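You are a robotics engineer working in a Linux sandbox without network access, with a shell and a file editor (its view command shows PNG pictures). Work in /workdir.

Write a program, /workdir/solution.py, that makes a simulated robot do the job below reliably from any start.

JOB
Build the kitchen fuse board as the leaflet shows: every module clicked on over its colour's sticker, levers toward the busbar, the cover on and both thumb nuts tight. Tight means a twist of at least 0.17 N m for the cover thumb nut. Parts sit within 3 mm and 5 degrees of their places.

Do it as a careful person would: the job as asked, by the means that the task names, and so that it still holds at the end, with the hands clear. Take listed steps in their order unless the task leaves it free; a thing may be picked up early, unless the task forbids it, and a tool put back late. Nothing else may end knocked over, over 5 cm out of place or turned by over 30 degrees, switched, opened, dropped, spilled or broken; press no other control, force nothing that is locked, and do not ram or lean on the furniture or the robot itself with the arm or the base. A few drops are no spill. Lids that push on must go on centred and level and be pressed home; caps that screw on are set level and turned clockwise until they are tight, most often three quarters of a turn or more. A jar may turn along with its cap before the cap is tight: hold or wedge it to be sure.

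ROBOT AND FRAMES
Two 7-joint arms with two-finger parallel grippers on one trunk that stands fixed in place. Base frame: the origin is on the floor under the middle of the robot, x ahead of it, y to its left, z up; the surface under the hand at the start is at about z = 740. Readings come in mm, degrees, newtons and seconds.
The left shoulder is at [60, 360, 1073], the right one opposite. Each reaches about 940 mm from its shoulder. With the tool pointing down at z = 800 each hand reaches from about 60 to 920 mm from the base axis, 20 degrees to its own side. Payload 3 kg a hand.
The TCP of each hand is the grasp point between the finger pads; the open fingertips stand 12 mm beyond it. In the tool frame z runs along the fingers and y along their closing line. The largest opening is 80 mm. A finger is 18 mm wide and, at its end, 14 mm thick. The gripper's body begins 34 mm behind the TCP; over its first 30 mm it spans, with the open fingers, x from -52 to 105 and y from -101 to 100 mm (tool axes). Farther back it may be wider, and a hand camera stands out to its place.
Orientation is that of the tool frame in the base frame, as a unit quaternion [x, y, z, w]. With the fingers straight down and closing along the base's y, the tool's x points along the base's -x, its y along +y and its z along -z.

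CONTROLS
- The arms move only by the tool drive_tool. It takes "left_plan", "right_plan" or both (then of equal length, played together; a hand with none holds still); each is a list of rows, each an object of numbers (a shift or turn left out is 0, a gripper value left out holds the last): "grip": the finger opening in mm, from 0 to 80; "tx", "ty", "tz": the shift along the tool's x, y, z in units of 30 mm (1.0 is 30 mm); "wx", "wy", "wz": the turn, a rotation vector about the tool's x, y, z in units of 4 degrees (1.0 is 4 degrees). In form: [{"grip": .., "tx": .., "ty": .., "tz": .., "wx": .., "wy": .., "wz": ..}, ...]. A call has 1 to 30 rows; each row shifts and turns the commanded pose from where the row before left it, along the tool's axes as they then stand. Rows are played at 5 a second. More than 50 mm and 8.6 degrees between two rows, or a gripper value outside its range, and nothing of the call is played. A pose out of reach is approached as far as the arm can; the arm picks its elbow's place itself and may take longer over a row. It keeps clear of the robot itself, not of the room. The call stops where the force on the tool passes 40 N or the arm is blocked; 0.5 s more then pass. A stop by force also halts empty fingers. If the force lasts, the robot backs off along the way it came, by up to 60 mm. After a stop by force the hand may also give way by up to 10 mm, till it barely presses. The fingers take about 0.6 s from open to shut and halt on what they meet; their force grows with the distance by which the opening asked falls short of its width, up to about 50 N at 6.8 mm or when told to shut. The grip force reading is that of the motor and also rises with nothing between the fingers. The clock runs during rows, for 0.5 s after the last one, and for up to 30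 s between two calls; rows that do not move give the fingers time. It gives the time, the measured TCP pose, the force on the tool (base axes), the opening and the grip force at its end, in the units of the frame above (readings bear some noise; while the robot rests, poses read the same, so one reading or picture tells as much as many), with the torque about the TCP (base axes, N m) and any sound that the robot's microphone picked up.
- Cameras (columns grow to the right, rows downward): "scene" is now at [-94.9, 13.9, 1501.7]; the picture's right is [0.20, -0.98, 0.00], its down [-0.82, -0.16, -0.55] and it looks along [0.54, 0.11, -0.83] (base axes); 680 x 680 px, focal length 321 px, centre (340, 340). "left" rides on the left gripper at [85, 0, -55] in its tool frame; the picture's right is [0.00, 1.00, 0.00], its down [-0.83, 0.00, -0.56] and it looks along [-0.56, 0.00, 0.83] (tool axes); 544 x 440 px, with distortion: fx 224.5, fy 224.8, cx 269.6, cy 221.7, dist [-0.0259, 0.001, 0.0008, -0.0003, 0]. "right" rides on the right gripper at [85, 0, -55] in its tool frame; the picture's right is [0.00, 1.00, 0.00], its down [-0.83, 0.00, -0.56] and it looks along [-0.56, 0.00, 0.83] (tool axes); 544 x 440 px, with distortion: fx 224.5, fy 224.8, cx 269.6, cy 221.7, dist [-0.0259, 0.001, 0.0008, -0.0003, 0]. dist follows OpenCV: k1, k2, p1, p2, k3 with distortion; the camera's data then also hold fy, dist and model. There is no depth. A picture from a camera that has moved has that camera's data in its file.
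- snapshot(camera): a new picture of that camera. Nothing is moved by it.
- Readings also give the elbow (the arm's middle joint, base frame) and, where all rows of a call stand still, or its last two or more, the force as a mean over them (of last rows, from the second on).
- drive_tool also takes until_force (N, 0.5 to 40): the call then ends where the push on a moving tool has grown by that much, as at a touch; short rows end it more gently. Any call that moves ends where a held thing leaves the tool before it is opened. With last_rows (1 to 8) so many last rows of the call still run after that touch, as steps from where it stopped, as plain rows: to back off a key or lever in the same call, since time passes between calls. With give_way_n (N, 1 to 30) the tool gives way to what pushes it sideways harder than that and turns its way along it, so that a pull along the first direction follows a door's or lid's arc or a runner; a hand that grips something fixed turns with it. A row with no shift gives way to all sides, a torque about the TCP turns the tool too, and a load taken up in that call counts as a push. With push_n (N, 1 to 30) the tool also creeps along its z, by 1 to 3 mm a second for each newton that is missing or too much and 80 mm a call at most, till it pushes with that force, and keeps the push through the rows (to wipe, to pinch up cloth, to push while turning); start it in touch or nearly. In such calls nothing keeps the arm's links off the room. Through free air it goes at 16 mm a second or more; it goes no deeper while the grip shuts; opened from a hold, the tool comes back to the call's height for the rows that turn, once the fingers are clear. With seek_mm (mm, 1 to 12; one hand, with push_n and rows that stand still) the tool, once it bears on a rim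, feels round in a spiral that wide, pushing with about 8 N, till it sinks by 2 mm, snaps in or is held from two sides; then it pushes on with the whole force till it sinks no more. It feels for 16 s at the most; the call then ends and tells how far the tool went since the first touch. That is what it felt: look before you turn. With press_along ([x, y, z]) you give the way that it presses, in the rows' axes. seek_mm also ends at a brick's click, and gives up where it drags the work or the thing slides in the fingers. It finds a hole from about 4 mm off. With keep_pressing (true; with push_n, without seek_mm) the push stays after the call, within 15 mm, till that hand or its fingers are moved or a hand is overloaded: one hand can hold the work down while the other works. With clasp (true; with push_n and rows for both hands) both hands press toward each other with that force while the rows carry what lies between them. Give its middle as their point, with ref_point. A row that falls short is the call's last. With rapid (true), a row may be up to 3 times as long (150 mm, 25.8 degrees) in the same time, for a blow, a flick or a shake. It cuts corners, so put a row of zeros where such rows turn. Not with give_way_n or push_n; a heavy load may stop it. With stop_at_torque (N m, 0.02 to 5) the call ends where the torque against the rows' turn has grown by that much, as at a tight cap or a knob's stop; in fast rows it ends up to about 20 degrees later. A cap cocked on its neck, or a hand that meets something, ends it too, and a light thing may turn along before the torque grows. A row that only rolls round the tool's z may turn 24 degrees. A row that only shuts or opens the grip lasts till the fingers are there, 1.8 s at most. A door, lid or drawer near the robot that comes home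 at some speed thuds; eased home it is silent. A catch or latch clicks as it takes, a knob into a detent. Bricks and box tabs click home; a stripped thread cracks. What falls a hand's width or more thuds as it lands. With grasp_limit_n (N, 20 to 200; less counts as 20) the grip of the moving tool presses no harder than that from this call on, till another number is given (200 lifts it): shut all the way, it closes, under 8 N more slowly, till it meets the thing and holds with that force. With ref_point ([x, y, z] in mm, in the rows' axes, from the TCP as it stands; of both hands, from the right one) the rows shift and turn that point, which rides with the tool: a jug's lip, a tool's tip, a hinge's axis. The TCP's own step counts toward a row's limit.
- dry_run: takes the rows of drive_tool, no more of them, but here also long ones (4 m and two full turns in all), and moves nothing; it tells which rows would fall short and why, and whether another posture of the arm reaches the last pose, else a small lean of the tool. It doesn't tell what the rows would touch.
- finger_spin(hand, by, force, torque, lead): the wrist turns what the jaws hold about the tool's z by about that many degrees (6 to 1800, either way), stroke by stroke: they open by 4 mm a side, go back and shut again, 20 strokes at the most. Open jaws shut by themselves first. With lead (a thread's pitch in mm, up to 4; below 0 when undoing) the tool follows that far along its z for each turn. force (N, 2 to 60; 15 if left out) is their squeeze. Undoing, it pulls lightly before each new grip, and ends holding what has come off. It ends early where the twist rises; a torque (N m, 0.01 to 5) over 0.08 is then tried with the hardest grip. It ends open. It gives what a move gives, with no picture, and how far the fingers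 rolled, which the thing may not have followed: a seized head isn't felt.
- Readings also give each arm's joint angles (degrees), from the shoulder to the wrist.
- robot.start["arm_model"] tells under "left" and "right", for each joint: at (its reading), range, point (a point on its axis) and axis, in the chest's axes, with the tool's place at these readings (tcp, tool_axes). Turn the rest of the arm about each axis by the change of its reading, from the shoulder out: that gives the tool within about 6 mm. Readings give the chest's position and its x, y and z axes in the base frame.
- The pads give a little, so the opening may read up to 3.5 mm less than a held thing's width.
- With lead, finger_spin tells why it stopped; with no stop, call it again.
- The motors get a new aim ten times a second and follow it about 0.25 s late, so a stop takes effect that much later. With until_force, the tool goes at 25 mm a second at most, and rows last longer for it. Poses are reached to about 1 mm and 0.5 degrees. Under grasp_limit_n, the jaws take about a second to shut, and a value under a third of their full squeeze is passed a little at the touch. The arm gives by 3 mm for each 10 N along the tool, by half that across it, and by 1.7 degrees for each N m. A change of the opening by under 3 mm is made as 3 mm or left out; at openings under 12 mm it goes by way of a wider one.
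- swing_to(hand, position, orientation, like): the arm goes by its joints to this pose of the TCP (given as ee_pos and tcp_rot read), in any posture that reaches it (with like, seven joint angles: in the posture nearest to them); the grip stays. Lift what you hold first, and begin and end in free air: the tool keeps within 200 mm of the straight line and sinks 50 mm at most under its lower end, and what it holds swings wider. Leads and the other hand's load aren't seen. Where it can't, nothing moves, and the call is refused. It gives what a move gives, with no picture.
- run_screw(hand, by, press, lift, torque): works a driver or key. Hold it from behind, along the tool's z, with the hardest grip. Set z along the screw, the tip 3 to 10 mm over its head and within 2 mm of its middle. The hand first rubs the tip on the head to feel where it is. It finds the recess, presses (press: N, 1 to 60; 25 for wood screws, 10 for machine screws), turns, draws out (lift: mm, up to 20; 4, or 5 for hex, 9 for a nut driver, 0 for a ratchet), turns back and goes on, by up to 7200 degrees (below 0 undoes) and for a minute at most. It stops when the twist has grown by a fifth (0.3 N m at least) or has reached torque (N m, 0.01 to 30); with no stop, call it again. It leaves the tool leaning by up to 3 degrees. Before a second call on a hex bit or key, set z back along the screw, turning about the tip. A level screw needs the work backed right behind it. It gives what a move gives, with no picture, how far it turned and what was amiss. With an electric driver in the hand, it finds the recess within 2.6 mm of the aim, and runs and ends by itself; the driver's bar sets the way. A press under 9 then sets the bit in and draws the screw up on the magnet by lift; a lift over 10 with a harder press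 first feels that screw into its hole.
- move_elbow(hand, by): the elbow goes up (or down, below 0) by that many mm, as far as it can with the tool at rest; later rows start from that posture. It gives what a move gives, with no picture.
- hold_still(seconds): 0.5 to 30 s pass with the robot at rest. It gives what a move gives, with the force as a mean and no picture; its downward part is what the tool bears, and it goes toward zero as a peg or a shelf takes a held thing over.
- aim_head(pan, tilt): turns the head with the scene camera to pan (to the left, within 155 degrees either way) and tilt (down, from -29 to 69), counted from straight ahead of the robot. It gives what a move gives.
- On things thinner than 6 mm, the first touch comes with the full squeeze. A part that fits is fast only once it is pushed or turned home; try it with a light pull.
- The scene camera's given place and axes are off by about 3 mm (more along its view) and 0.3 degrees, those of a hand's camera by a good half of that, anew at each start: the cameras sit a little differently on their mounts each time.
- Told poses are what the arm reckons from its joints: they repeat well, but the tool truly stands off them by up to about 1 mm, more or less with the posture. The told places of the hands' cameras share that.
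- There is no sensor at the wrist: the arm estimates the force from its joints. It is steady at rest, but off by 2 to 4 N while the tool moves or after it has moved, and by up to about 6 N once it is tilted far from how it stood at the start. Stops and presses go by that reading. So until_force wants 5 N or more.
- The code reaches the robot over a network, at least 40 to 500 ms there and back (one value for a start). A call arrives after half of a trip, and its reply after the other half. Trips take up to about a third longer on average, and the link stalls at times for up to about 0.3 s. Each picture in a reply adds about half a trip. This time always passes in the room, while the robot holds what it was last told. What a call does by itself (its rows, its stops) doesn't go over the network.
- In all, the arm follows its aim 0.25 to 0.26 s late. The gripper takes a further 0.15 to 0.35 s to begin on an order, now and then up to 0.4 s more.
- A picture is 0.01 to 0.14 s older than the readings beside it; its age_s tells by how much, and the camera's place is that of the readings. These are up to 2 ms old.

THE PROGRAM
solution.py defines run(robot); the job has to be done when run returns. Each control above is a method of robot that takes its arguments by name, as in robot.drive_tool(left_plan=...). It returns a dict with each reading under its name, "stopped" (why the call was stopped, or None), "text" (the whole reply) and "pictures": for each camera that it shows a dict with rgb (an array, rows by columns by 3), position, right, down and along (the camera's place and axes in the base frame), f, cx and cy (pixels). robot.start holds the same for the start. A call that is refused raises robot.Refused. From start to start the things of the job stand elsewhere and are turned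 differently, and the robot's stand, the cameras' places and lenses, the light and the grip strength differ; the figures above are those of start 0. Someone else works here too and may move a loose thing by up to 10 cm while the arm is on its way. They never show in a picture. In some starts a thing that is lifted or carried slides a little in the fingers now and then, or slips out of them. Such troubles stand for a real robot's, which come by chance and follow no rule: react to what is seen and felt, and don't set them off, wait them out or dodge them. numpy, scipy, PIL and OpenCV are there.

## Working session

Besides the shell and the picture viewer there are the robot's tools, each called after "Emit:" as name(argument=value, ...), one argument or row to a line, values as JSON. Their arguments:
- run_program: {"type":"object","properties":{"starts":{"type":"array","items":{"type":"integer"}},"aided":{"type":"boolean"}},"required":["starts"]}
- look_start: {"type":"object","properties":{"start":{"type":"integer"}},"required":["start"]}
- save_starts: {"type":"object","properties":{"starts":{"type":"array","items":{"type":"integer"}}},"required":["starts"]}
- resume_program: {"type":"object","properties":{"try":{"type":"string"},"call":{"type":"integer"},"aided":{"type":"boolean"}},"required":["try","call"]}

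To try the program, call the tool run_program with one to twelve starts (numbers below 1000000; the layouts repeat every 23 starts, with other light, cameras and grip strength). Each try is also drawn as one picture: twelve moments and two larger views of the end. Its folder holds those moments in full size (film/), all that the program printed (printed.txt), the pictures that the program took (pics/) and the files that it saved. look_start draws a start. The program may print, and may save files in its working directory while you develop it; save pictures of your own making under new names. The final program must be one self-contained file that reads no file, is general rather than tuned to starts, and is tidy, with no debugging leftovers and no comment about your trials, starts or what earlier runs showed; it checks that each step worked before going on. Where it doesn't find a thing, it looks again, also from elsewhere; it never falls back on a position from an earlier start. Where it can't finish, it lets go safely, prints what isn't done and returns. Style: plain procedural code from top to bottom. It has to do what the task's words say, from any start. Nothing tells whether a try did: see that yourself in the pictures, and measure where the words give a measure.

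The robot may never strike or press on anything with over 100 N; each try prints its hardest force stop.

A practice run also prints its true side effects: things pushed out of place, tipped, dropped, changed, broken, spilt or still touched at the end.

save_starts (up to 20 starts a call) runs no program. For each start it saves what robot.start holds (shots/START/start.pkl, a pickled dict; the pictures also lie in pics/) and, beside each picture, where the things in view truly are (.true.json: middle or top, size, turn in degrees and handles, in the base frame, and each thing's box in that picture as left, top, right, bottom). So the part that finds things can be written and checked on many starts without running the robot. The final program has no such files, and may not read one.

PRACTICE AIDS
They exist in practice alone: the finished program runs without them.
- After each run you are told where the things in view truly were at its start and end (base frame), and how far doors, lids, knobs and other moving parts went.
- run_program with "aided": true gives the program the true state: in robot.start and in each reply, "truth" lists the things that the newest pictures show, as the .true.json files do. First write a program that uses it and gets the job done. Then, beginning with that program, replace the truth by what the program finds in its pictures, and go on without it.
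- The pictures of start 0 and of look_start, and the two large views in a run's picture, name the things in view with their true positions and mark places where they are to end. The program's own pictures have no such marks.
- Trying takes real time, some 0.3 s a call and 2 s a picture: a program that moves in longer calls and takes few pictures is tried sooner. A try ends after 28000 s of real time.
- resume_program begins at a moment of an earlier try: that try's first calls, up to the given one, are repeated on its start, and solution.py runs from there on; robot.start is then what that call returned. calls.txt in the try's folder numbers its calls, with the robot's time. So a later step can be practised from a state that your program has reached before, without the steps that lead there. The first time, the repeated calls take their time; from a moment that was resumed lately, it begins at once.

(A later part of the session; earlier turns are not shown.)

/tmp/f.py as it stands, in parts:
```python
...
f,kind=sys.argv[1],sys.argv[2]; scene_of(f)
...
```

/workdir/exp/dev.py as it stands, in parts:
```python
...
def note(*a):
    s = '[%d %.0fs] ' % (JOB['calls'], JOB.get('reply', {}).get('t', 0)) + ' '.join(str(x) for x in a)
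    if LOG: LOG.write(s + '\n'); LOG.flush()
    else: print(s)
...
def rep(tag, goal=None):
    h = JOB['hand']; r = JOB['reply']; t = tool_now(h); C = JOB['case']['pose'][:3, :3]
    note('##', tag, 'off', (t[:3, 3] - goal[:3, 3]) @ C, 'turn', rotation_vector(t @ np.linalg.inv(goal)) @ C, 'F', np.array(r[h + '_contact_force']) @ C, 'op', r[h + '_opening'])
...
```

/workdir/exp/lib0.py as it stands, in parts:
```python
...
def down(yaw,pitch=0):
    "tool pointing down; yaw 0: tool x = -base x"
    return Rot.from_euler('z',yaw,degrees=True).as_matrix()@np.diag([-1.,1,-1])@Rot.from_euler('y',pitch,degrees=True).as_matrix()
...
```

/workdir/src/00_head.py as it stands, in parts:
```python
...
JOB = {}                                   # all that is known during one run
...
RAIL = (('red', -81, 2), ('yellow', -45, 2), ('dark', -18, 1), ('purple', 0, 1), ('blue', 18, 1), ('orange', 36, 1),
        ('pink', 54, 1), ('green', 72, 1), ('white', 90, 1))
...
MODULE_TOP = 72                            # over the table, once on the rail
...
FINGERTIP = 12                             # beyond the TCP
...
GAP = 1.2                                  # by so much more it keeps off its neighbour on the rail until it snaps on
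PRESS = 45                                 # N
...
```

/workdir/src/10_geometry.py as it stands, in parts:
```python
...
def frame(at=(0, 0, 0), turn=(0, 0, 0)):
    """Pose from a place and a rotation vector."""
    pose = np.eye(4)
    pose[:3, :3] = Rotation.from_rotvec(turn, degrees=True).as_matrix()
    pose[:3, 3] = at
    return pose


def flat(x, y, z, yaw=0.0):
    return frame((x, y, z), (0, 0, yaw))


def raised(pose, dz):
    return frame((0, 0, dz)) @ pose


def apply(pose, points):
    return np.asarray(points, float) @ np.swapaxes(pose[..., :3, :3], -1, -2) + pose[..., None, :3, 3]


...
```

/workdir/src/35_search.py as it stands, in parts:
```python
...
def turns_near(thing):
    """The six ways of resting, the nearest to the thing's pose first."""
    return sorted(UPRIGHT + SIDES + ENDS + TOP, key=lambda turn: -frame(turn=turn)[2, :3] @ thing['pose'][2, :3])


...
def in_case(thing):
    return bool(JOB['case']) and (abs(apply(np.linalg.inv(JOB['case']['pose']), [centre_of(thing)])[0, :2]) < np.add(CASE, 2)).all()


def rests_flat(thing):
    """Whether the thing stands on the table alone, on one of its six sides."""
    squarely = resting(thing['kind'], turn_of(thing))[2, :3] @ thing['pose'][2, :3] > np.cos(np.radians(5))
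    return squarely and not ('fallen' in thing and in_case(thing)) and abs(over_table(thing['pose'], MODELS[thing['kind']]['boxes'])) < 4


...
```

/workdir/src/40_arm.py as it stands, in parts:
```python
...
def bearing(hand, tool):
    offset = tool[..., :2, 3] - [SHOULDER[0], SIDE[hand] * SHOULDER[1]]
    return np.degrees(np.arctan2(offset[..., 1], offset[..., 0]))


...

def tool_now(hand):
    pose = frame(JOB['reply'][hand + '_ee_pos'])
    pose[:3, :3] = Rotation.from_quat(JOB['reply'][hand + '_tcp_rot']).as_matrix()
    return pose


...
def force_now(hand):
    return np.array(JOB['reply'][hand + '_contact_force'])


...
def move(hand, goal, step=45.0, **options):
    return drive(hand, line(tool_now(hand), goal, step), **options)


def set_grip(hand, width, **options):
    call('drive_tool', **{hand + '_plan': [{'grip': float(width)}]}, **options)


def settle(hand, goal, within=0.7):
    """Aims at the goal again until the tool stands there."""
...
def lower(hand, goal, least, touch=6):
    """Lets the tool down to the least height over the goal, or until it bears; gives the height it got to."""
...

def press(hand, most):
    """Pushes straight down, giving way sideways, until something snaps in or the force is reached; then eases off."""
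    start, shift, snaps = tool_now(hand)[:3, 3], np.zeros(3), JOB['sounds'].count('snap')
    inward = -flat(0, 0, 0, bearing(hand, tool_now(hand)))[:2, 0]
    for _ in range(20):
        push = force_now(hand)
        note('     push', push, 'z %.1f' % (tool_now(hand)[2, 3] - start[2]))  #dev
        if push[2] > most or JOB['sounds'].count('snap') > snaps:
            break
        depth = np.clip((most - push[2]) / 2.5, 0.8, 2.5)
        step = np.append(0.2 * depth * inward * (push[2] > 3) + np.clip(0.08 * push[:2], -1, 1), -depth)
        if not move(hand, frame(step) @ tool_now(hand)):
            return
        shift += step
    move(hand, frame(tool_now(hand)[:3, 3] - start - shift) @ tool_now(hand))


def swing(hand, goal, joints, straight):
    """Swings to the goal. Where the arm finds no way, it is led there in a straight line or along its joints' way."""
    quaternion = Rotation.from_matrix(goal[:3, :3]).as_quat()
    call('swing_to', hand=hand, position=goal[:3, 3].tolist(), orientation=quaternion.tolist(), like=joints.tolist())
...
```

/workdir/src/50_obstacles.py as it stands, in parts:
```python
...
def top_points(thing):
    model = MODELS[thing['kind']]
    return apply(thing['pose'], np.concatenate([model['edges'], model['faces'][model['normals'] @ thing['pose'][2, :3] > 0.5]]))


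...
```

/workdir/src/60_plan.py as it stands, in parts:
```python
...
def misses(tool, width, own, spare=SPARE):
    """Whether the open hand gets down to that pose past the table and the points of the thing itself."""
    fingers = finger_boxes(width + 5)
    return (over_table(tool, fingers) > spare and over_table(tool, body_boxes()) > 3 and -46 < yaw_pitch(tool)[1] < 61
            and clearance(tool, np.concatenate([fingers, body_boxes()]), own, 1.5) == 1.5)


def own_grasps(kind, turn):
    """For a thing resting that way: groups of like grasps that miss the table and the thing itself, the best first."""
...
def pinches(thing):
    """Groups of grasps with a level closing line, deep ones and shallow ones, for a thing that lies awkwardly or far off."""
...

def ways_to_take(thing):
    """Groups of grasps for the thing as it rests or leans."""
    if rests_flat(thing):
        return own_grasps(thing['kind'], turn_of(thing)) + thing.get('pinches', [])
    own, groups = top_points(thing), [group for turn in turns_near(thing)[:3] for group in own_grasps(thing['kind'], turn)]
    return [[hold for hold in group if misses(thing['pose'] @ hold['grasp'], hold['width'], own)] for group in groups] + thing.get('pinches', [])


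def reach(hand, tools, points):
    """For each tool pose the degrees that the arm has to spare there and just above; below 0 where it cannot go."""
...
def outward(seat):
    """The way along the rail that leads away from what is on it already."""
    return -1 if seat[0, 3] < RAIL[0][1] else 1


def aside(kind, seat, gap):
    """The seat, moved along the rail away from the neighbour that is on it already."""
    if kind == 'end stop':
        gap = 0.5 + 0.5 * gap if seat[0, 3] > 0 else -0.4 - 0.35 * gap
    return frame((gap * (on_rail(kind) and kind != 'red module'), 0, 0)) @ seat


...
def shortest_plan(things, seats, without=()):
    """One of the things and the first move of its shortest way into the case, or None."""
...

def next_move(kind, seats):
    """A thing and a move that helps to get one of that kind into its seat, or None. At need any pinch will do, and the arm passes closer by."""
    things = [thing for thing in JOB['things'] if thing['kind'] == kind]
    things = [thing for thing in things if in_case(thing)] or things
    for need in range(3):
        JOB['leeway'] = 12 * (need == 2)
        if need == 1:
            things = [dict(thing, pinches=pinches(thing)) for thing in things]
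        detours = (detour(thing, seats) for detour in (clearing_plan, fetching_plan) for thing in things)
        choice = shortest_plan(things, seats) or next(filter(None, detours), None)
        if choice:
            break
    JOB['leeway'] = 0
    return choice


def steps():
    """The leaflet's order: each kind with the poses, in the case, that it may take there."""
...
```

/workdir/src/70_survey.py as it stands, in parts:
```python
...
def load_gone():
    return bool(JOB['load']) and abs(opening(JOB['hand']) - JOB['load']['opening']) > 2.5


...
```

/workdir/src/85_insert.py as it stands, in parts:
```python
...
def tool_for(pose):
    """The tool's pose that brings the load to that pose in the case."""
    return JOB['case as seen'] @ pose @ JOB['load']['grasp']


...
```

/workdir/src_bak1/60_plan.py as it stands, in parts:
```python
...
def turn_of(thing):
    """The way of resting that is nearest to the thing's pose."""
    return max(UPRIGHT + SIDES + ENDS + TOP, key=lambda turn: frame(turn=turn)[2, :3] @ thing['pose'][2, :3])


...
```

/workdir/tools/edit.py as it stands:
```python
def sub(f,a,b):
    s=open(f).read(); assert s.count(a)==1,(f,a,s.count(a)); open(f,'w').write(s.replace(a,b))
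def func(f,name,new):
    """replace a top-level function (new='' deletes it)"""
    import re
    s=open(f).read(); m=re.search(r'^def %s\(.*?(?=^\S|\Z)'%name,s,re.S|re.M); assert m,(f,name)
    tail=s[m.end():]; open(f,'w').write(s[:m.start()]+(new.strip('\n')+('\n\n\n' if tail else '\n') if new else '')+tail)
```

```bash
cd /workdir && cat src/85_insert.py src/90_run.py
```

```text
# ---------------------------------------------------------------- putting things into the case

def see_case(view, hiding):
    """Corrects the case's pose from the view, in which that thing hides a part of it; False if the case is not there."""
    case = JOB['case']
    around = [hiding, *nearby(centre_of(case), others_than(case, hiding), 200)]
    fitted = fit(case, [view], np.array([3, 3, 0.8, 0.15, 0.15, 2]), around, blurs=(4, 3, 2, 1.5, 1, 0.7, 0.7))
    log_fit('case', view, case, fitted, around, [])  #dev
    if fitted['sharpness'] < 0.27:
        return False
    case['pose'], JOB['case as seen'] = level(fitted), fitted['pose']
    return True


def sight(refine):
    """Looks at load and case together; False if one of them is gone."""
    if load_gone():
        return False
    view = look(JOB['hand'])
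    see_load(view, refine)
    return see_case(view, held())


def tool_for(pose):
    """The tool's pose that brings the load to that pose in the case."""
    return JOB['case as seen'] @ pose @ JOB['load']['grasp']


def bring_over(seat):
    """Brings the load by sight to just above where it begins to enter its seat, on a way that keeps off its neighbours."""
    hand, kind = JOB['hand'], JOB['load']['kind']
    place, least, height = aside(kind, seat, 3), ENTRY.get(kind, 6) + 4, HOVER - 3
    wide = frame((2 * outward(seat), 2.5, 0)) @ place if on_rail(kind) else place
    JOB['case as seen'] = JOB['case']['pose']
    if not travel(hand, tool_for(raised(wide, HOVER))):
        return False
    for _ in range(3):
        if not sight(True) or not settle(hand, tool_for(raised(wide, height)), 1):
            break
        height = lower(hand, tool_for(wide), least, 9)
        if height < least + 2:
            return sight(False) and settle(hand, tool_for(raised(place, least)), 0.4)
        note('blocked', height)  #dev
        height += 15
        move(hand, raised(tool_now(hand), 15))
    return False


def enter_rail(seat):
    """Lets the load down astride the rail, feeling for it if need be; True if it got there."""
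    hand, kind = JOB['hand'], JOB['load']['kind']
    for shift in (0, 0.8, -0.8, 1.6, -1.6, 2.4, -2.4):
        goal = tool_for(aside(kind, frame((0, shift, 0)) @ seat, 3))
        if shift:
            settle(hand, raised(goal, 9), 0.4)
        height = lower(hand, goal, 1.5)
        rep('lowered %.1f' % shift, goal)  #dev
        if height < 3.5:
            return True
    return False


def click_on(seat):
    """Slides the load along the rail to its place and presses; True once it snaps on."""
    hand, along = JOB['hand'], JOB['case']['pose'][:3, 0]
    for place in (aside(JOB['load']['kind'], seat, GAP), *(frame((outward(seat) * gap, 0, 0)) @ seat for gap in (0, 1.6, -1))):
        shift = along @ (tool_for(place) - tool_now(hand))[:3, 3]
        if 'snap' in JOB['sounds'] or load_gone() or not move(hand, frame(along * shift) @ tool_now(hand), step=1):
            break
        press(hand, PRESS)
        rep('pressed', tool_for(seat))  #dev
    return 'snap' in JOB['sounds']


def seek(hand, width):
    """Feels round in a spiral for a way down."""
    call('drive_tool', **{hand + '_plan': [{}] * 3}, push_n=9, seek_mm=width, press_along=(-tool_now(hand)[2, :3]).tolist())


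def enter_socket(seat):
    """Lets the load down into its seat, feeling for it if need be; True if it went in. A nut has to rest on its thread."""
    hand, kind = JOB['hand'], JOB['load']['kind']
    goal, lowest = tool_for(seat), 1 if kind == 'nut' else LET_GO.get(kind, 0)
    inside = (lowest + ENTRY[kind]) / 2 + 3 * (kind == 'nut')
    if lower(hand, goal, lowest) > inside:
        rep('lowered', goal)  #dev
        seek(hand, 3)
    rep('entered', goal)  #dev
    x, y, height = (tool_now(hand) - goal)[:3, 3]
    return height <= inside and (kind != 'nut' or height > 4 and np.hypot(x, y) < 4)


def hang_cover(seat):
    """Brings the cover down until the finger in its window is just above the modules, from where it is to sink onto the studs."""
    hand, goal = JOB['hand'], tool_for(seat)
    least = MODULE_TOP + 1.5 + FINGERTIP - (seat @ JOB['load']['grasp'])[2, 3]
    settle(hand, raised(goal, max(least, lower(hand, goal, least))), 0.35)
    rep('hung', goal)  #dev
    return not load_gone()


def poke(hand, point, most):
    """Presses on that point of the case with the shut fingertips; gives the height over it at which they bear."""
    tool = tool_now(hand)
    tip = apply(tool, [(-np.clip(100 * tool[2, 0], -9, 9), 0, FINGERTIP)])[0]
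    goal = frame(apply(JOB['case as seen'], [point])[0] - tip) @ tool
    set_grip(hand, 0)
    settle(hand, raised(goal, 25))
    height = lower(hand, goal, -4)
    if height > -3:
        press(hand, most)
    rep('poked from %.1f' % height, goal)  #dev
    height = tool_now(hand)[2, 3] - goal[2, 3]
    move(hand, raised(goal, 40))
    return height


def press_neighbours(seat):
    """Presses on the modules next to the seat until each that was heard to come off has snapped on again."""
    done = [x for colour, x, _ in RAIL if x <= seat[0, 3] or all(kind != colour + ' module' for kind, _ in JOB['to do'])]
    for x in sorted(done, key=lambda x: abs(x - seat[0, 3] + 1))[:3]:
        if JOB['sounds'].count('snap') <= JOB['sounds'].count('pop'):
            poke(JOB['hand'], (x, 12, MODULE_TOP), PRESS)
    return JOB['sounds'].count('snap') > JOB['sounds'].count('pop')


def seen_in_place(thing, seat, fast):
    """Looks at a thing that has been put in, twice if in doubt, and notes where it is. One felt to be fast has the benefit of the doubt."""
    hand, case = JOB['hand'], JOB['case']
    for _ in range(2):
        view = look(hand)
        see_case(view, dict(thing, pose=case['pose'] @ seat))
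        place = JOB['case as seen'] @ seat
        fitted = fit(dict(thing, pose=place), [view], np.full(6, 2.0), [case])
        miss, thing['pose'] = np.linalg.inv(place) @ fitted['pose'], fitted['pose']
        log_fit('after', view, dict(thing, pose=place), fitted, [case], [])  #dev
        note('   seated', miss[:3, 3], rotation_vector(miss))  #dev
        near = (abs(miss[:3, 3]) < (3, 3, 5 if thing['kind'] == 'nut' else 3.5)).all() and np.linalg.norm(rotation_vector(miss)) < 5
        if fitted['samples'] < 20 or near and fitted['sharpness'] > 0.18:
            return True
        move(hand, raised(tool_now(hand), 25))
    return fast and fitted['sharpness'] < 0.4


def cover_on_case(thing, seat):
    """The pose, in the case, at which the cover is seen to lie on it, or None."""
    view, case, shifts = look(JOB['hand']), JOB['case'], np.arange(-15, 15.1, 1.5)
    see_case(view, dict(thing, pose=case['pose'] @ raised(seat, 8)))
    place = JOB['case as seen'] @ seat
    starts = [raised(place, height) for height in (0, 8, 17)]
    starts += likely_poses(dict(thing, pose=starts[2]), view, [case], case['pose'][:3, :3], (shifts, shifts, [0], [0], [0], shifts / 2), 3)
    fits = [fit(dict(thing, pose=pose), [view], np.array([2, 2, 3, 3, 2, 1]), [case], axes=case['pose'][:3, :3]) for pose in starts]
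    fitted = max(fits, key=lambda fitted: fitted['sharpness'])
    log_fit('cover', view, dict(thing, pose=place), fitted, [case], [fitted['sharpness'] for fitted in fits])  #dev
    return np.linalg.inv(JOB['case as seen']) @ fitted['pose'] if fitted['sharpness'] > 0.3 else None


def press_cover(thing, seat, yaw):
    """Bears on the cover at both sides of its window, and slides it into line if it has caught on the modules; True once it is down."""
    hand, bearing_on = JOB['hand'], hand_pose((0, 0, COVER + FINGERTIP), yaw)
    set_grip(hand, 70)
    for _ in range(5):
        lies = cover_on_case(thing, seat) if travel(hand, JOB['case']['pose'] @ raised(seat, 75) @ bearing_on) else None
        if lies is None:
            break
        thing['pose'] = JOB['case']['pose'] @ lies
        note('   cover lies', lies[:3, 3] - seat[:3, 3], rotation_vector(lies))  #dev
        start, goal = (JOB['case as seen'] @ pose @ bearing_on for pose in (flat(*lies[:2, 3], seat[2, 3], rotation_vector(lies)[2]), seat))
        settle(hand, raised(start, 35))
        height = lower(hand, start, -4, 8)
        rep('bears', goal)  #dev
        if height > 3:
            drive(hand, line(tool_now(hand), raised(goal, height), 0.7), push_n=8)
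            rep('slid', goal)  #dev
            seek(hand, 3)
            rep('sought', goal)  #dev
        height = tool_now(hand)[2, 3] - goal[2, 3]
        move(hand, raised(tool_now(hand), 60))
        if abs(height) <= 3:
            return True
    return False


def roll(hand, by, step, **options):
    """Turns the tool clockwise about its own axis."""
    count = min(30, int(abs(by) / step) + 1)
    call('drive_tool', **{hand + '_plan': [{'wz': float(by / count / 4)}] * count}, **options)


def free_stroke(hand, centre):
    """The yaws at which the longest stroke at that place begins and ends."""
    points = around(obstacles(standing()), centre, 60)
    middle = bearing(hand, frame(centre)) + SIDE[hand] * (EASY_LOW[6] + EASY_HIGH[6]) / 2
    yaws = middle + np.arange(120, -121, -10)
    tools = np.array([hand_pose(centre, yaw) for yaw in yaws])
    free = (reach(hand, tools, points) > 0) & [clearance(tool, body_boxes(), points) >= 7 for tool in tools]
    runs = np.split(np.arange(len(yaws)), np.flatnonzero(np.diff(free)) + 1)
    longest = max(runs, key=lambda run: free[run].sum())
    return yaws[longest[0]], yaws[longest[-1]]


def wind_back(hand, goal):
    """Turns the open fingers back round the nut."""
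    roll(hand, -wrap(np.diff([yaw_pitch(pose)[0] for pose in line_to(hand, goal)])).sum(), 20)
    move(hand, goal)


def screw_on(centre, width):
    """Turns the nut down, stroke by stroke, and slowly once it resists, until its twist has halted four strokes; gives the outcome."""
    hand, turned, halted, firm = JOB['hand'], 0, False, 0
    first, last = free_stroke(hand, centre)
    note('stroke', first, last)  #dev
    for _ in range(70):
        wind_back(hand, hand_pose(centre, first))
        set_grip(hand, 0)
        gripped, slow, yaw = abs(opening(hand) - width) < 3.5, halted, yaw_pitch(tool_now(hand))[0]
        if gripped and slow:
            roll(hand, 50, 2, stop_at_torque=TWIST + 0.1)
        elif gripped:
            roll(hand, max(first - last, 30), 8, stop_at_torque=TWIST, **({'push_n': 5} if turned < 400 else {}))
        halted, pull = 'torque' in str(JOB['reply']['stopped']), force_now(hand)
        turned += (yaw - yaw_pitch(tool_now(hand))[0] + 20) % 360 - 20
        firm = firm + halted if halted or slow else 0
        set_grip(hand, width + 2 * RELEASE)
        note('   turned %d' % turned, 'pull', pull - force_now(hand), 'halted', halted, firm)  #dev
        centre = centre + np.append(np.clip(0.08 * (pull - force_now(hand))[:2], -1, 1), 0)
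        if firm == 4 or not gripped or turned > 3600:
            break
    return 'seated' if firm == 4 else 'failed' if turned < 360 else 'stuck'


def put_in(seat):
    """Lets the load into its seat and presses it home if it is to snap in; True if that was felt or heard."""
    kind = JOB['load']['kind']
    if on_rail(kind):
        return enter_rail(seat) and click_on(seat)
    if kind == 'cover':
        return hang_cover(seat)
    if not enter_socket(seat):
        return False
    if kind.endswith('bar'):
        press(JOB['hand'], 25 if kind == 'busbar' else PRESS)
        rep('pressed', tool_for(seat))  #dev
    return 'snap' in JOB['sounds'] or not kind.endswith(' bar')


def bring_in(seat):
    """Tries up to three times to get the load into its seat."""
    for _ in range(3):
        if load_gone() or not bring_over(seat):
            break
        if put_in(seat):
            return True
        note('FAILED')  #dev
        move(JOB['hand'], raised(tool_now(JOB['hand']), HOVER))
    return False


def insert(thing, seat):
    """Puts the load into its seat, lets go, makes it fast and checks it; gives the outcome as carry_out does."""
    hand, kind, load, JOB['sounds'] = JOB['hand'], thing['kind'], JOB['load'], ''
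    entered, middle = bring_in(seat), centre_of(held())
    if not entered and not (kind == 'cover' and load_gone() and np.linalg.norm((middle - centre_of(JOB['case']))[:2]) < 20):
        return 'failed'
    let_go(load['width'] + RELEASE * {'nut': 2, 'cover': 3}.get(kind, 1))
    outcome = screw_on(np.append(middle[:2], (JOB['case as seen'] @ seat)[2, 3] + NUT + 3), load['width']) if kind == 'nut' else 'seated'
    move(hand, raised(tool_now(hand), 45))
    if outcome != 'seated':
        return outcome
    if kind == 'cover' and not press_cover(thing, seat, yaw_pitch(load['grasp'])[0].round(-1)):
        return 'failed'
    if kind == 'grommet':
        height = poke(hand, apply(seat, [(0, 0, GROMMET)])[0], 30)
        set_grip(hand, 40)
        if height > 1.7:  # only its grooved end lets it all the way down
            thing['pose'] = JOB['case']['pose'] @ raised(seat, GROMMET + height) @ frame(turn=TOP[0])
            return 'moved'
    if on_rail(kind) and not press_neighbours(seat):
        return 'stuck'
    loose = kind in ('grommet', 'busbar')
    if not seen_in_place(thing, seat, not loose):
        return 'moved' if loose else 'stuck'
    JOB['things'] = others_than(thing)
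    add_to_case(kind, seat)
    return 'seated'

# ---------------------------------------------------------------- the job

def begin(robot):
    start = robot.start
    chest = frame(start['chest position'])
    chest[:3, :3] = np.array(start['chest axes']).T
    mount = frame(CAMERA_AT, (0, CAMERA_LEAN, 0)) @ frame(turn=(0, 0, 90))
    JOB.update({'robot': robot, 'reply': start, 'arms': start['arm_model'], 'chest': chest, 'mounts': dict.fromkeys(SIDE, mount),
                'tints': {}, 'table': 740.0, 'things': [], 'load': None, 'hand': 'left', 'sounds': '', 'surveys': 0, 'leeway': 0,
                'to do': steps()})
    for kind, blocks in kind_blocks().items():
        build_model(kind, blocks)


def carry_out(thing, option):
    """Makes one move and leaves the hand empty. Gives 'moved', 'seated', 'failed', or 'stuck' where no new try can help."""
    if not take(thing, option):
        return 'failed'
    if 'seat' in option:
        outcome = insert(thing, option['seat'])
    else:
        outcome = 'moved' if set_down(option['goal'], option['gap']) else 'failed'
    if JOB['load']:
        put_back(option['gap'])
    return outcome


def doubted_thing(kind, choice):
    """What to look for from close by after a setback: the thing itself if it was seen well, else one where a thing last left the hand."""
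    thing = choice[0] if choice else next((thing for thing in JOB['things'] if thing['kind'] == kind), None)
    if thing and thing['merit'] > SURE_MERIT or 'left last' not in JOB:
        return thing
    aside = flat(0, 0, 0, 137 * JOB['surveys']) @ frame((70, 0, 0))
    return {'kind': kind, 'pose': frame(centre_of(JOB['left last']) + aside[:3, 3])}


def install(kind, seats):
    """Gets a thing of that kind into its seat, looking round anew after each failure; True once it is there."""
    JOB['failed'], setbacks = [], 0
    for _ in range(30):
        choice = JOB['case'] and next_move(kind, seats)
        log_choice(kind, choice)  #dev
        start = choice and (choice[1]['hand'], choice[0]['pose'] @ choice[1]['grasp'])
        outcome = carry_out(*choice) if choice else 'failed'
        if outcome not in ('seated', 'moved'): print(JOB['calls'], kind[:7], outcome[:4], end='; ')  #dev
        if outcome == 'failed':
            setbacks += 1 if choice else 2
            if setbacks > 9:
                break
            JOB['failed'] += [start] if choice else []
            checkpoint(doubted_thing(kind, choice))  #dev
            survey(doubted_thing(kind, choice))
        elif outcome != 'moved':
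            return outcome == 'seated'
    return False


def run(robot):
    if not resumed(robot):  #dev
        begin(robot)
        survey()
    checkpoint()  #dev
    while JOB['to do'] and install(*JOB['to do'][0]):
        JOB['to do'].pop(0)
        checkpoint()  #dev
    for hand in sorted(SIDE, key=lambda hand: hand != JOB['hand']):
        park(hand)
    if JOB['to do']:
        print('Not done:', ', '.join(kind for kind, _ in JOB['to do']))
    else:
        print('The fuse board is built and both nuts are tight.')
```

```bash
cd /workdir && cat tools/lg.sh && cat exp/dev.py | head -120 && ls runs | tail -5 && ls runs/038_start36 | head -8
```

```text
#!/bin/bash
# lg.sh RUN FROM TO [pattern to drop]: compact log between two calls
awk -v a=$2 -v b=$3 '{n=substr($1,2)+0; if(n>=a&&n<=b)print}' /workdir/runs/$1/log.txt | grep -v -E "${4:-travel|checkpoint|push \[}" | sed -E 's/ +/ /g; s/\[ /[/g; s/ \]/]/g; s/-0\.([] ])/0\1/g; s/([0-9])\.([] ])/\1\2/g; s/ [0-9]+s\]/]/; s/stopped in row [0-9]+ \((left|right) hand\): //; s/the force on the tool passed its limit/LIMIT/; s/\(the readings are from after the stop\)//; s/drive_tool //' | cut -c1-${W:-190}

import json, pickle, time, os
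np.set_printoptions(precision=1, suppress=True, linewidth=250)
JOB['calls'] = 0
LOG = open('log.txt', 'w') if os.environ.get('OFFLINE') is None else None
RESUME = None
def note(*a):
    s = '[%d %.0fs] ' % (JOB['calls'], JOB.get('reply', {}).get('t', 0)) + ' '.join(str(x) for x in a)
    if LOG: LOG.write(s + '\n'); LOG.flush()
    else: print(s)
def extra():
    r = JOB['reply']
    return [l[:260] for l in r['text'].split('\n') if l and not l.startswith(('left_', 'right_', 'chest', 'head', 't:', 'left joints', 'right joints', 'stops so far'))]
def log_call(control, arguments):
    JOB['calls'] += 1
    ex = extra()
    if LOG:
        h = JOB['hand']; t = tool_now(h); C = JOB['case']['pose'] if JOB.get('case') else np.eye(4)
        with open('trace.txt', 'a') as f:
            f.write('%d %s %s %s %s F %s T %s op %s %s %s\n' % (JOB['calls'], control[:5], h[0], (np.linalg.inv(C) @ t)[:3, 3], np.round(yaw_pitch(t), 1), force_now(h) @ C[:3, :3],
                    (100 * np.array(JOB['reply'][h + '_wrist_torque']) @ C[:3, :3]).round(), opening(h), 'STOP' if JOB['reply']['stopped'] else '', [l for l in ex if l.startswith('heard')] or ''))
    ex = [l.split('; the commanded')[0] for l in ex if 'changed by as much as was asked' not in l]
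    if ex: note('   !', control, {k: v for k, v in arguments.items() if k in ('until_force', 'push_n', 'seek_mm')} or '', ex)
def shot(name, view, things, others=()):
    s = 2
    im = cv2.resize((255 * (view['image'][:400] / 255) ** .75).astype(np.uint8), None, fx=s, fy=s, interpolation=cv2.INTER_CUBIC)
    for k, t in enumerate(things):
        P = apply(t['pose'], MODELS[t['kind']]['edges'])
        for q in (project(view, P[showing_edges(view, t, others)])[0] + .5) * s - .5:
            cv2.circle(im, (int(q[0] * 16), int(q[1] * 16)), 10, ((255, 0, 0), (0, 255, 255))[k % 2], -1, cv2.LINE_AA, 4)
    cv2.imwrite('v%04d_%s.jpg' % (JOB['calls'], name), im[:, :, ::-1])
def log_fit(tag, view, start, fitted, around, colour):
    ax = view['tool'][:3, :3] if tag == 'load' else np.eye(3)
    note('  fit', tag, start['kind'], 'shift', (centre_of(fitted) - centre_of(start)) @ ax, 'turn', rotation_vector(fitted['pose'] @ np.linalg.inv(start['pose'])) @ ax,
         'sharp %.2f n %d' % (fitted['sharpness'], fitted['samples']), np.round(colour, 2).tolist() or '')
    cv2.imwrite('i%04d.png' % JOB['calls'], view['image'][:, :, ::-1])
    with open('fits.pkl', 'ab') as f:
        pickle.dump({'call': JOB['calls'], 'tag': tag, 'kind': start['kind'], 'start': start['pose'], 'pose': fitted['pose'], 'left': len(JOB['to do']),
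                     'view': {k: view[k] for k in ('focal', 'centre', 'hand', 'gap', 'tool', 'camera')}, 'around': [{'kind': t['kind'], 'pose': t['pose']} for t in around]}, f)
def log_survey(views):
    JOB.pop('debug', None)
    if JOB['surveys'] > 1:
        keep = [dict({k: v[k] for k in ('focal', 'centre', 'hand', 'gap', 'tool', 'camera')}, image=cv2.imencode('.png', v['image'])[1]) for v in views]
        pickle.dump({'views': keep, 'tints': JOB['tints'], 'things': JOB['things'], 'left': len(JOB['to do'])}, open('survey%04d.pkl' % JOB['calls'], 'wb'))
    note('survey:', '; '.join('%s %s %s %.2f' % (t['kind'], centre_of(t)[:2].round().astype(int), ('up' if turn_of(t) in UPRIGHT else turn_of(t)) if rests_flat(t) else 'ASKEW %s' % t['pose'][2, :3].round(2).tolist(), t['merit']) for t in JOB['things']))
    missing = [k for k, _ in JOB['to do']]
    for t in JOB['things']:
        if t['kind'] in missing: missing.remove(t['kind'])
    if missing: print('survey', JOB['calls'], missing or '', [t['kind'] for t in JOB['things'] if not rests_flat(t)] or '')
def log_choice(kind, choice):
    if not choice: note('=== ', kind, 'NO PLAN'); print(kind, 'NO PLAN'); return
    th, o = choice; a = yaw_pitch(th['pose'] @ o['grasp']); b = yaw_pitch(o['goal'] @ o['grasp'])
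    note('=== ', kind, ('' if th['kind'] == kind else 'CLEAR ' + th['kind']) + ('PINCH w%.1f' % o['width'] if 'play' in o else ''), centre_of(th), '%s site %d %s y%d p%d > y%d p%d slack %d worth %.0f' % (o['hand'], o.get('site', 9), o['grasp'][:3, 3].round(1), *np.round(a), *np.round(b), o['gap'] - o['width'], o['worth']), 'SEAT' if 'seat' in o else 'to %s' % o['goal'][:2, 3])
def checkpoint(choice=None):
    state = {k: v for k, v in JOB.items() if k not in ('robot', 'reply')}; state['doubted'] = choice
    pickle.dump(state, open('state%04d.pkl' % JOB['calls'], 'wb'))
    note('checkpoint', JOB['to do'][0][0] if JOB['to do'] else '', 'cpu %.0f' % time.process_time())
def resumed(robot):
    if RESUME is None: return False
    import base64, zlib
    JOB.update(pickle.loads(zlib.decompress(base64.b64decode(RESUME))), robot=robot, reply=robot.start)
    for kind, blocks in kind_blocks().items(): build_model(kind, blocks)
    done = steps()[:len(steps()) - len(JOB['to do'])]
    for kind, seats in done: add_to_case(kind, seats[0])
    JOB['to do'] = steps()[len(done):]; JOB.setdefault('surveys', 1); JOB.setdefault('failed', []); JOB.setdefault('leeway', 0); JOB.setdefault('fixtures', JOB['strangers'])
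    if JOB.get('doubted'): survey(JOB.pop('doubted'))
    return True
def rep(tag, goal=None):
    h = JOB['hand']; r = JOB['reply']; t = tool_now(h); C = JOB['case']['pose'][:3, :3]
    note('##', tag, 'off', (t[:3, 3] - goal[:3, 3]) @ C, 'turn', rotation_vector(t @ np.linalg.inv(goal)) @ C, 'F', np.array(r[h + '_contact_force']) @ C, 'op', r[h + '_opening'])
SHOTS = []
def log_look(p, hand):
    JOB['calls'] += 1
    if not JOB['tints']:
        SHOTS.append(dict(p, hand=hand, tcp=JOB['reply'][hand + '_ee_pos'], gap=opening(hand)))
        if len(SHOTS) == 2 * len(SURVEY):
            pickle.dump(SHOTS, open('survey.pkl', 'wb')); SHOTS.clear()
038_start44
038_start45
038_start46
038_start47
039_start36
calls.txt
film
film.png
fits.pkl
i0032.png
i0034.png
i0109.png
i0111.png
```

```bash
cd /workdir && cat tools/edit.py; cat tools/nm.py; cat tools/why4.py; cat exp/e21.py
```

```text
def sub(f,a,b):
    s=open(f).read(); assert s.count(a)==1,(f,a,s.count(a)); open(f,'w').write(s.replace(a,b))
def func(f,name,new):
    """replace a top-level function (new='' deletes it)"""
    import re
    s=open(f).read(); m=re.search(r'^def %s\(.*?(?=^\S|\Z)'%name,s,re.S|re.M); assert m,(f,name)
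    tail=s[m.end():]; open(f,'w').write(s[:m.start()]+(new.strip('\n')+('\n\n\n' if tail else '\n') if new else '')+tail)
# nm.py STATE... : next_move chain for saved states
exec(open('/workdir/tools/env.py').read())
for f in sys.argv[1:]:
    JOB.update(pickle.load(open('runs/'+f.replace(':','/state')+'.pkl','rb'))); build_model('case',kind_blocks()['case']); JOB['failed']=[]
    for kind, seats in steps()[:len(steps()) - len(JOB['to do'])]: add_to_case(kind, seats[0])
    kind,seats=steps()[len(steps()) - len(JOB['to do'])]; print(f)
    for _ in range(5):
        t0=time.time(); c=next_move(kind,seats); log_choice(kind,c)
        if c: print('     stretch %.0f  %.0fs'%(stretch(c[1]['hand'],c[0]['pose']@c[1]['grasp']),time.time()-t0))
        if not c or 'seat' in c[1]: break
        c[0]['pose']=c[1]['goal']; c[0].pop('fallen',0)
# why4.py RUN:CALL:kind : why a saved survey has no plan
import sys; ARGS=sys.argv[1:]; exec(open('/workdir/tools/sv.py').read())
from collections import Counter
for a in ARGS:
    run,call,kind=a.split(':'); S=load_survey('038_start'+run if len(run)==2 else run,int(call)); JOB['failed']=[]
    T=[t for t in S['things'] if t['kind'].startswith(kind)]; th=next((t for t in T if 'fallen' in t),T[0]); kind=th['kind']; seats=dict(steps())[kind]
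    pts=obstacles(others_than(th)); print('==',a,centre_of(th).round(),th['pose'][2,:3].round(2),'flat',rests_flat(th),turn_of(th),'over',over_table(th['pose'],MODELS[kind]['boxes']).round(1))
    C=Counter(); ok=[]
    for g in ways_to_take(th):
        for h in g:
            t=th['pose']@h['grasp']; k=takeable(th,h,pts)
            why='ok' if k else 'far' if min(stretch(x,t) for x in SIDE)>STRETCH else 'body' if clearance(t,body_boxes(),pts)<1.5 else 'fingers'
            C[h['site'],'slant' in h,why]+=1
            if k: ok.append(k)
    print(sorted(C.items())); o=with_hands(th,ok[::max(1,len(ok)//40)],pts); print(' reachable',len(o),[(x['hand'][0],x['site'],np.round(yaw_pitch(th['pose']@x['grasp'])).tolist()) for x in o[:6]])
    t0=time.time(); log_choice(kind,next_move(kind,seats)); print('%.0fs'%(time.time()-t0))

plain_take, DROPPED = take, set()
def take(thing, option):
    if not plain_take(thing, option): return False
    left = len(JOB['to do']); rng = np.random.default_rng([int(JOB['chest'][0, 3] * 1e3) % 1000, int(JOB['seed']), left, len(DROPPED) + JOB['surveys']])
    chance = {'busbar': 0.6, 'cover': 0.5, 'nut': 0.3}.get(thing['kind'], 0.22)
    if left in DROPPED or rng.random() > chance: return True
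    DROPPED.add(left); hand = option['hand']
    JOB['case as seen'] = JOB['case']['pose']
    goal = tool_for(raised(option['seat'], HOVER)) if 'seat' in option else raised(option['goal'] @ option['grasp'], 30)
    if rng.random() < 0.2:
        rows = rows_through(line(tool_now(hand), raised(tool_now(hand), 100), 20)); k = int(rng.integers(0, 3))
    else:
        above, joints = rise(hand, goal, 0)
        if load_gone(): return True
        count = int(max(np.linalg.norm(above[:3, 3] - tool_now(hand)[:3, 3]) / 25, abs(joints - joints_now(hand)).max() / 5)) + 3
        rows = rows_through(forward(hand, np.linspace(joints_now(hand), joints, count))[0]); k = int(rng.random() ** 0.8 * len(rows))
    rows = rows[:k + 3]; rows[k]['grip'] = min(80.0, option['width'] + 14.0)
    for first in range(0, len(rows), 30): call('drive_tool', **{hand + '_plan': rows[first:first + 30]})
    set_grip(hand, 0)
    where = apply(np.linalg.inv(JOB['case']['pose']), [centre_of(held())])[0].round().astype(int)
    note('DROP', thing['kind'], where); print('D', end=' ')
    return True
def run(robot):
    if not resumed(robot):
        begin(robot); survey()
    JOB['seed'] = centre_of(JOB['case'])[0] * 10 + SALT
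    checkpoint()
    while JOB['to do']:
        if not install(*JOB['to do'][0]):
            print(JOB['calls'], 'GAVE UP', JOB['to do'][0][0]); note('GAVE UP')
            if JOB['to do'][0][0] in ('cover', 'nut') or not JOB['case']: break
        JOB['to do'].pop(0); checkpoint()
    for hand in sorted(SIDE, key=lambda hand: hand != JOB['hand']): park(hand)
SALT = 0
```

```bash
cd /workdir && grep -h -B6 'poked from' runs/038_start3[6-7]/log.txt | cut -c1-130 | head -40; echo; grep -h 'poked from' runs/03[58]_*/log.txt | awk '{print $6,$7,$8,$9,$10,$11,$12}' | tr -d '[]' | awk '{printf "%s/%s ", $1, $5}' | fold -w 200
```

```text
[144 219s]      push [-1.4 -2.4 23.1] z -0.4
[145 220s]      push [-3.  -1.3 26.8] z -0.5
[146 221s]      push [-1.7 -1.5 28.1] z -0.5
[147 222s]      push [-2.2 -0.3 29.6] z -0.5
[148 222s]      push [-2.2 -0.3 29.7] z -0.5
[149 223s]      push [-3.1 -0.6 31.7] z -0.5
[150 224s] ## poked from 0.2 off [ 0.8 -0.9  0.1] turn [ 0.3 -0.   0.5] F [ 0.9 -1.8  3.4] op 0.0
--
[194 285s]      push [-1.6  1.4 11.5] z -0.2
[195 286s]      push [-3.6  2.9 16.9] z -0.2
[196 286s]      push [-3.4  2.  22.8] z -0.2
[197 287s]      push [-5.4  3.1 27.8] z -0.3
[198 288s]      push [-3.4  0.9 29.2] z -0.3
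[199 289s]      push [-4.   1.4 31. ] z -0.3
[200 290s] ## poked from 0.0 off [ 0.5 -0.7 -0.2] turn [0.1 0.  0. ] F [ 0.6 -0.5  2.3] op 0.0
--
[144 219s]      push [-0.7 -1.3  8.3] z -0.2
[145 220s]      push [-0.1 -1.5 12.6] z -0.2
[146 221s]      push [-1.2 -3.7 17.4] z -0.2
[147 222s]      push [-2.7 -4.2 24.5] z -0.3
[148 223s]      push [-0.8 -2.9 27.7] z -0.3
[149 223s]      push [-1.3 -3.7 30.3] z -0.3
[150 224s] ## poked from -0.0 off [-0.7  1.7 -0.3] turn [-0.  -0.  -0.1] F [ 0.3 -0.   3.2] op 0.0
--
[234 401s]      push [-1.7  0.4  0.4] z 0.0
[235 402s]      push [-2.5  1.7  6.1] z -0.4
[236 403s]      push [-2.6  4.  15. ] z -0.5
[237 404s]      push [-1.2  3.7 19.9] z -0.5
[238 404s]      push [-3.3  5.8 28.9] z -0.6
[239 405s]      push [-1.6  4.1 30.8] z -0.6
[240 406s] ## poked from 0.3 off [ 0.3 -0.1 -0.1] turn [-0.2  0.   0. ] F [1.7 1.2 3.3] op 0.0
--
[359 608s]      push [-2.   3.2  7. ] z 0.0
[360 608s]      push [-2.7  3.1 14. ] z 0.0
[361 609s]      push [-1.4  4.1 16.3] z 0.0
[362 610s]      push [-5.3  3.6 25.6] z -0.2
[363 611s]      push [-3.8  4.2 28.5] z -0.3
[364 612s]      push [-4.2  5.  31.2] z -0.3
[365 612s] ## poked from -0.3 off [ 0.   1.1 -0.3] turn [-0.1 -0.1 -0. ] F [ 2.   2.3 -0.6] op 0.0

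0.0/-0.2 -0.2/0. -0.0/-0.1 -0.1/-0.1 0.2/0.2 -0.3/-0.3 0.1/0. 0.0/-0.1 0.5/0.3 -0.1/-0.1 -0.4/-0.4 -0.0/-0. 0.1/0.1 -0.4/-0.3 0.1/-0.1 0.3/0.3 0.2/0.1 -0.3/-0.3 0.2/0.2 -0.3/-0.3 0.2/0.2 0.0/0. 0.0/-0
.1 -0.3/-0.2 0.2/0. 0.0/0.1 -0.1/-0.1 0.3/-0.1 0.2/-0.1 -0.0/-0. 0.1/0.1 0.3/0.3 0.2/0.2 0.1/0. 0.4/0.2 0.6/0.1 0.2/0.1 0.0/-0.2 -0.0/-0.3 0.3/-0.1 -0.3/-0.3 0.5/0.4 -0.8/-0.8 0.3/0.3 0.6/0.7 -0.2/0.1
 0.3/0.3 0.3/0.1 0.1/-0. 0.0/0. -0.3/-0.4 0.1/0.1 1.1/0.2 1.0/-0.4 -3.2/-3.2 0.5/0.1 0.6/0.6 -0.2/0. 0.1/0. 0.0/-0.1 -0.1/-0.1 0.6/0.6 0.5/0.5 -0.3/-0.3 0.3/0.2 0.4/0.3 0.5/0.4 0.1/-0.1 0.6/0.6 -0.3/-
0.1 0.1/-0.1 0.4/0.2 -0.1/0.3 -0.2/-0.2 -0.2/10.5 3.2/3.2 25.3/25.2 0.0/-0.1 0.5/0.2 -0.0/0.3 0.4/0.4 
```

```bash
cd /workdir && export OMP_NUM_THREADS=1 && cat > /tmp/ed1.py <<'EOF'
exec(open('tools/edit.py').read())
func('src/60_plan.py','next_move','''
def next_move(kind, seats):
    """A thing and a move that helps to get one of that kind into its seat, or None. At need any pinch will do, and the arm passes closer by."""
    things = [thing for thing in JOB['things'] if thing['kind'] == kind]
    things = [thing for thing in things if in_case(thing)] or things
    for need in range(3):
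        JOB['leeway'] = 12 * (need == 2)
        if need == 1:
            JOB['pinches'] = {thing['number']: pinches(thing) for thing in things}
        detours = (detour(thing, seats) for detour in (clearing_plan, fetching_plan) for thing in things)
        choice = shortest_plan(things, seats) or next(filter(None, detours), None)
        if choice:
            break
    JOB['leeway'], JOB['pinches'] = 0, {}
    return choice
''')
func('src/60_plan.py','ways_to_take','''
def ways_to_take(thing):
    """Groups of grasps for the thing as it rests or leans."""
    at_need = JOB['pinches'].get(thing.get('number'), [])
    if rests_flat(thing):
        return own_grasps(thing['kind'], turn_of(thing)) + at_need
    own, groups = top_points(thing), [group for turn in turns_near(thing)[:3] for group in own_grasps(thing['kind'], turn)]
    return [[hold for hold in group if misses(thing['pose'] @ hold['grasp'], hold['width'], own)] for group in groups] + at_need
''')
sub('src/90_run.py',"""'to do': steps()})""","""'pinches': {}, 'to do': steps()})""")
sub('exp/dev.py',"JOB.setdefault('leeway', 0);","JOB.setdefault('leeway', 0); JOB.setdefault('pinches', {});")
func('src/40_arm.py','press','''
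def press(hand, most):
    """Pushes straight down, giving way sideways, until something snaps in or the force is reached; eases off and gives the lowest z."""
    start, shift, snaps = tool_now(hand)[:3, 3], np.zeros(3), heard('snap')
    inward = -flat(0, 0, 0, bearing(hand, tool_now(hand)))[:2, 0]
    for _ in range(20):
        push, end = force_now(hand), tool_now(hand)[:3, 3]
        note('     push', push, 'z %.1f' % (end[2] - start[2]))  #dev
        if push[2] > most or heard('snap') > snaps:
            break
        depth = np.clip((most - push[2]) / 2.5, 0.8, 2.5)
        step = np.append(0.2 * depth * inward * (push[2] > 3) + np.clip(0.08 * push[:2], -1, 1), -depth)
        if not move(hand, frame(step) @ tool_now(hand)):
            return end[2]
        shift += step
    for share in (0.4, 0.3, 0.3):
        if force_now(hand)[2] > 4:
            move(hand, frame(share * (end - start - shift)) @ tool_now(hand))
    return end[2]
''')
sub('src/40_arm.py','''def tool_now(hand):''','''def heard(sound):
    return JOB['sounds'].count(sound)


def tool_now(hand):''')
func('src/85_insert.py','poke','''
def poke(hand, point, most):
    """Presses on that point of the case with the shut fingertips; gives the height over it at which they bear."""
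    tool = tool_now(hand)
    tip = apply(tool, [(-np.clip(100 * tool[2, 0], -9, 9), 0, FINGERTIP)])[0]
    goal = frame(apply(JOB['case as seen'], [point])[0] - tip) @ tool
    move(hand, raised(tool, max(0, goal[2, 3] + 25 - tool[2, 3])))
    set_grip(hand, 0)
    settle(hand, raised(goal, 25))
    height = lower(hand, goal, -4)
    if height > -3:
        height = press(hand, most) - goal[2, 3]
    rep('poked to %.1f' % height, goal)  #dev
    move(hand, raised(goal, 40))
    return height
''')
func('src/85_insert.py','click_on','''
def click_on(seat):
    """Slides the load along the rail to its place and presses; True once it snaps on. A snap after a pop may be a neighbour's."""
    hand, along, others = JOB['hand'], JOB['case']['pose'][:3, 0], min(heard('snap'), heard('pop'))
    for place in (aside(JOB['load']['kind'], seat, GAP), *(frame((outward(seat) * gap, 0, 0)) @ seat for gap in (0, 1.6, -1))):
        shift = along @ (tool_for(place) - tool_now(hand))[:3, 3]
        if heard('snap') > others or load_gone() or not move(hand, frame(along * shift) @ tool_now(hand), step=1):
            break
        press(hand, PRESS)
        if heard('snap') and heard('pop') >= heard('snap'):
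            press(hand, PRESS)
        rep('pressed', tool_for(seat))  #dev
    return heard('snap') > others
''')
func('src/85_insert.py','press_neighbours','''
def press_neighbours(seat):
    """Presses on the modules next to the seat until each that was heard to come off has snapped on again; True if all are down."""
    done = [x for colour, x, _ in RAIL if x <= seat[0, 3] or all(kind != colour + ' module' for kind, _ in JOB['to do'])]
    heights = [poke(JOB['hand'], (x, 12, MODULE_TOP), PRESS)
               for x in sorted(done, key=lambda x: abs(x - seat[0, 3] + 1))[:3] if heard('snap') <= heard('pop')]
    return heard('snap') > heard('pop') or max(heights) < 1
''')
sub('src/85_insert.py',"return 'snap' in JOB['sounds'] or not kind.endswith(' bar')","return heard('snap') > 0 or not kind.endswith(' bar')")
EOF
python /tmp/ed1.py && ./build.sh && cat tools/env.py && cat tools/sv.py && W=200 tools/lg.sh 038_start45 590 680 | cut -c1-420 | head -40
```

```text
(no output)
```

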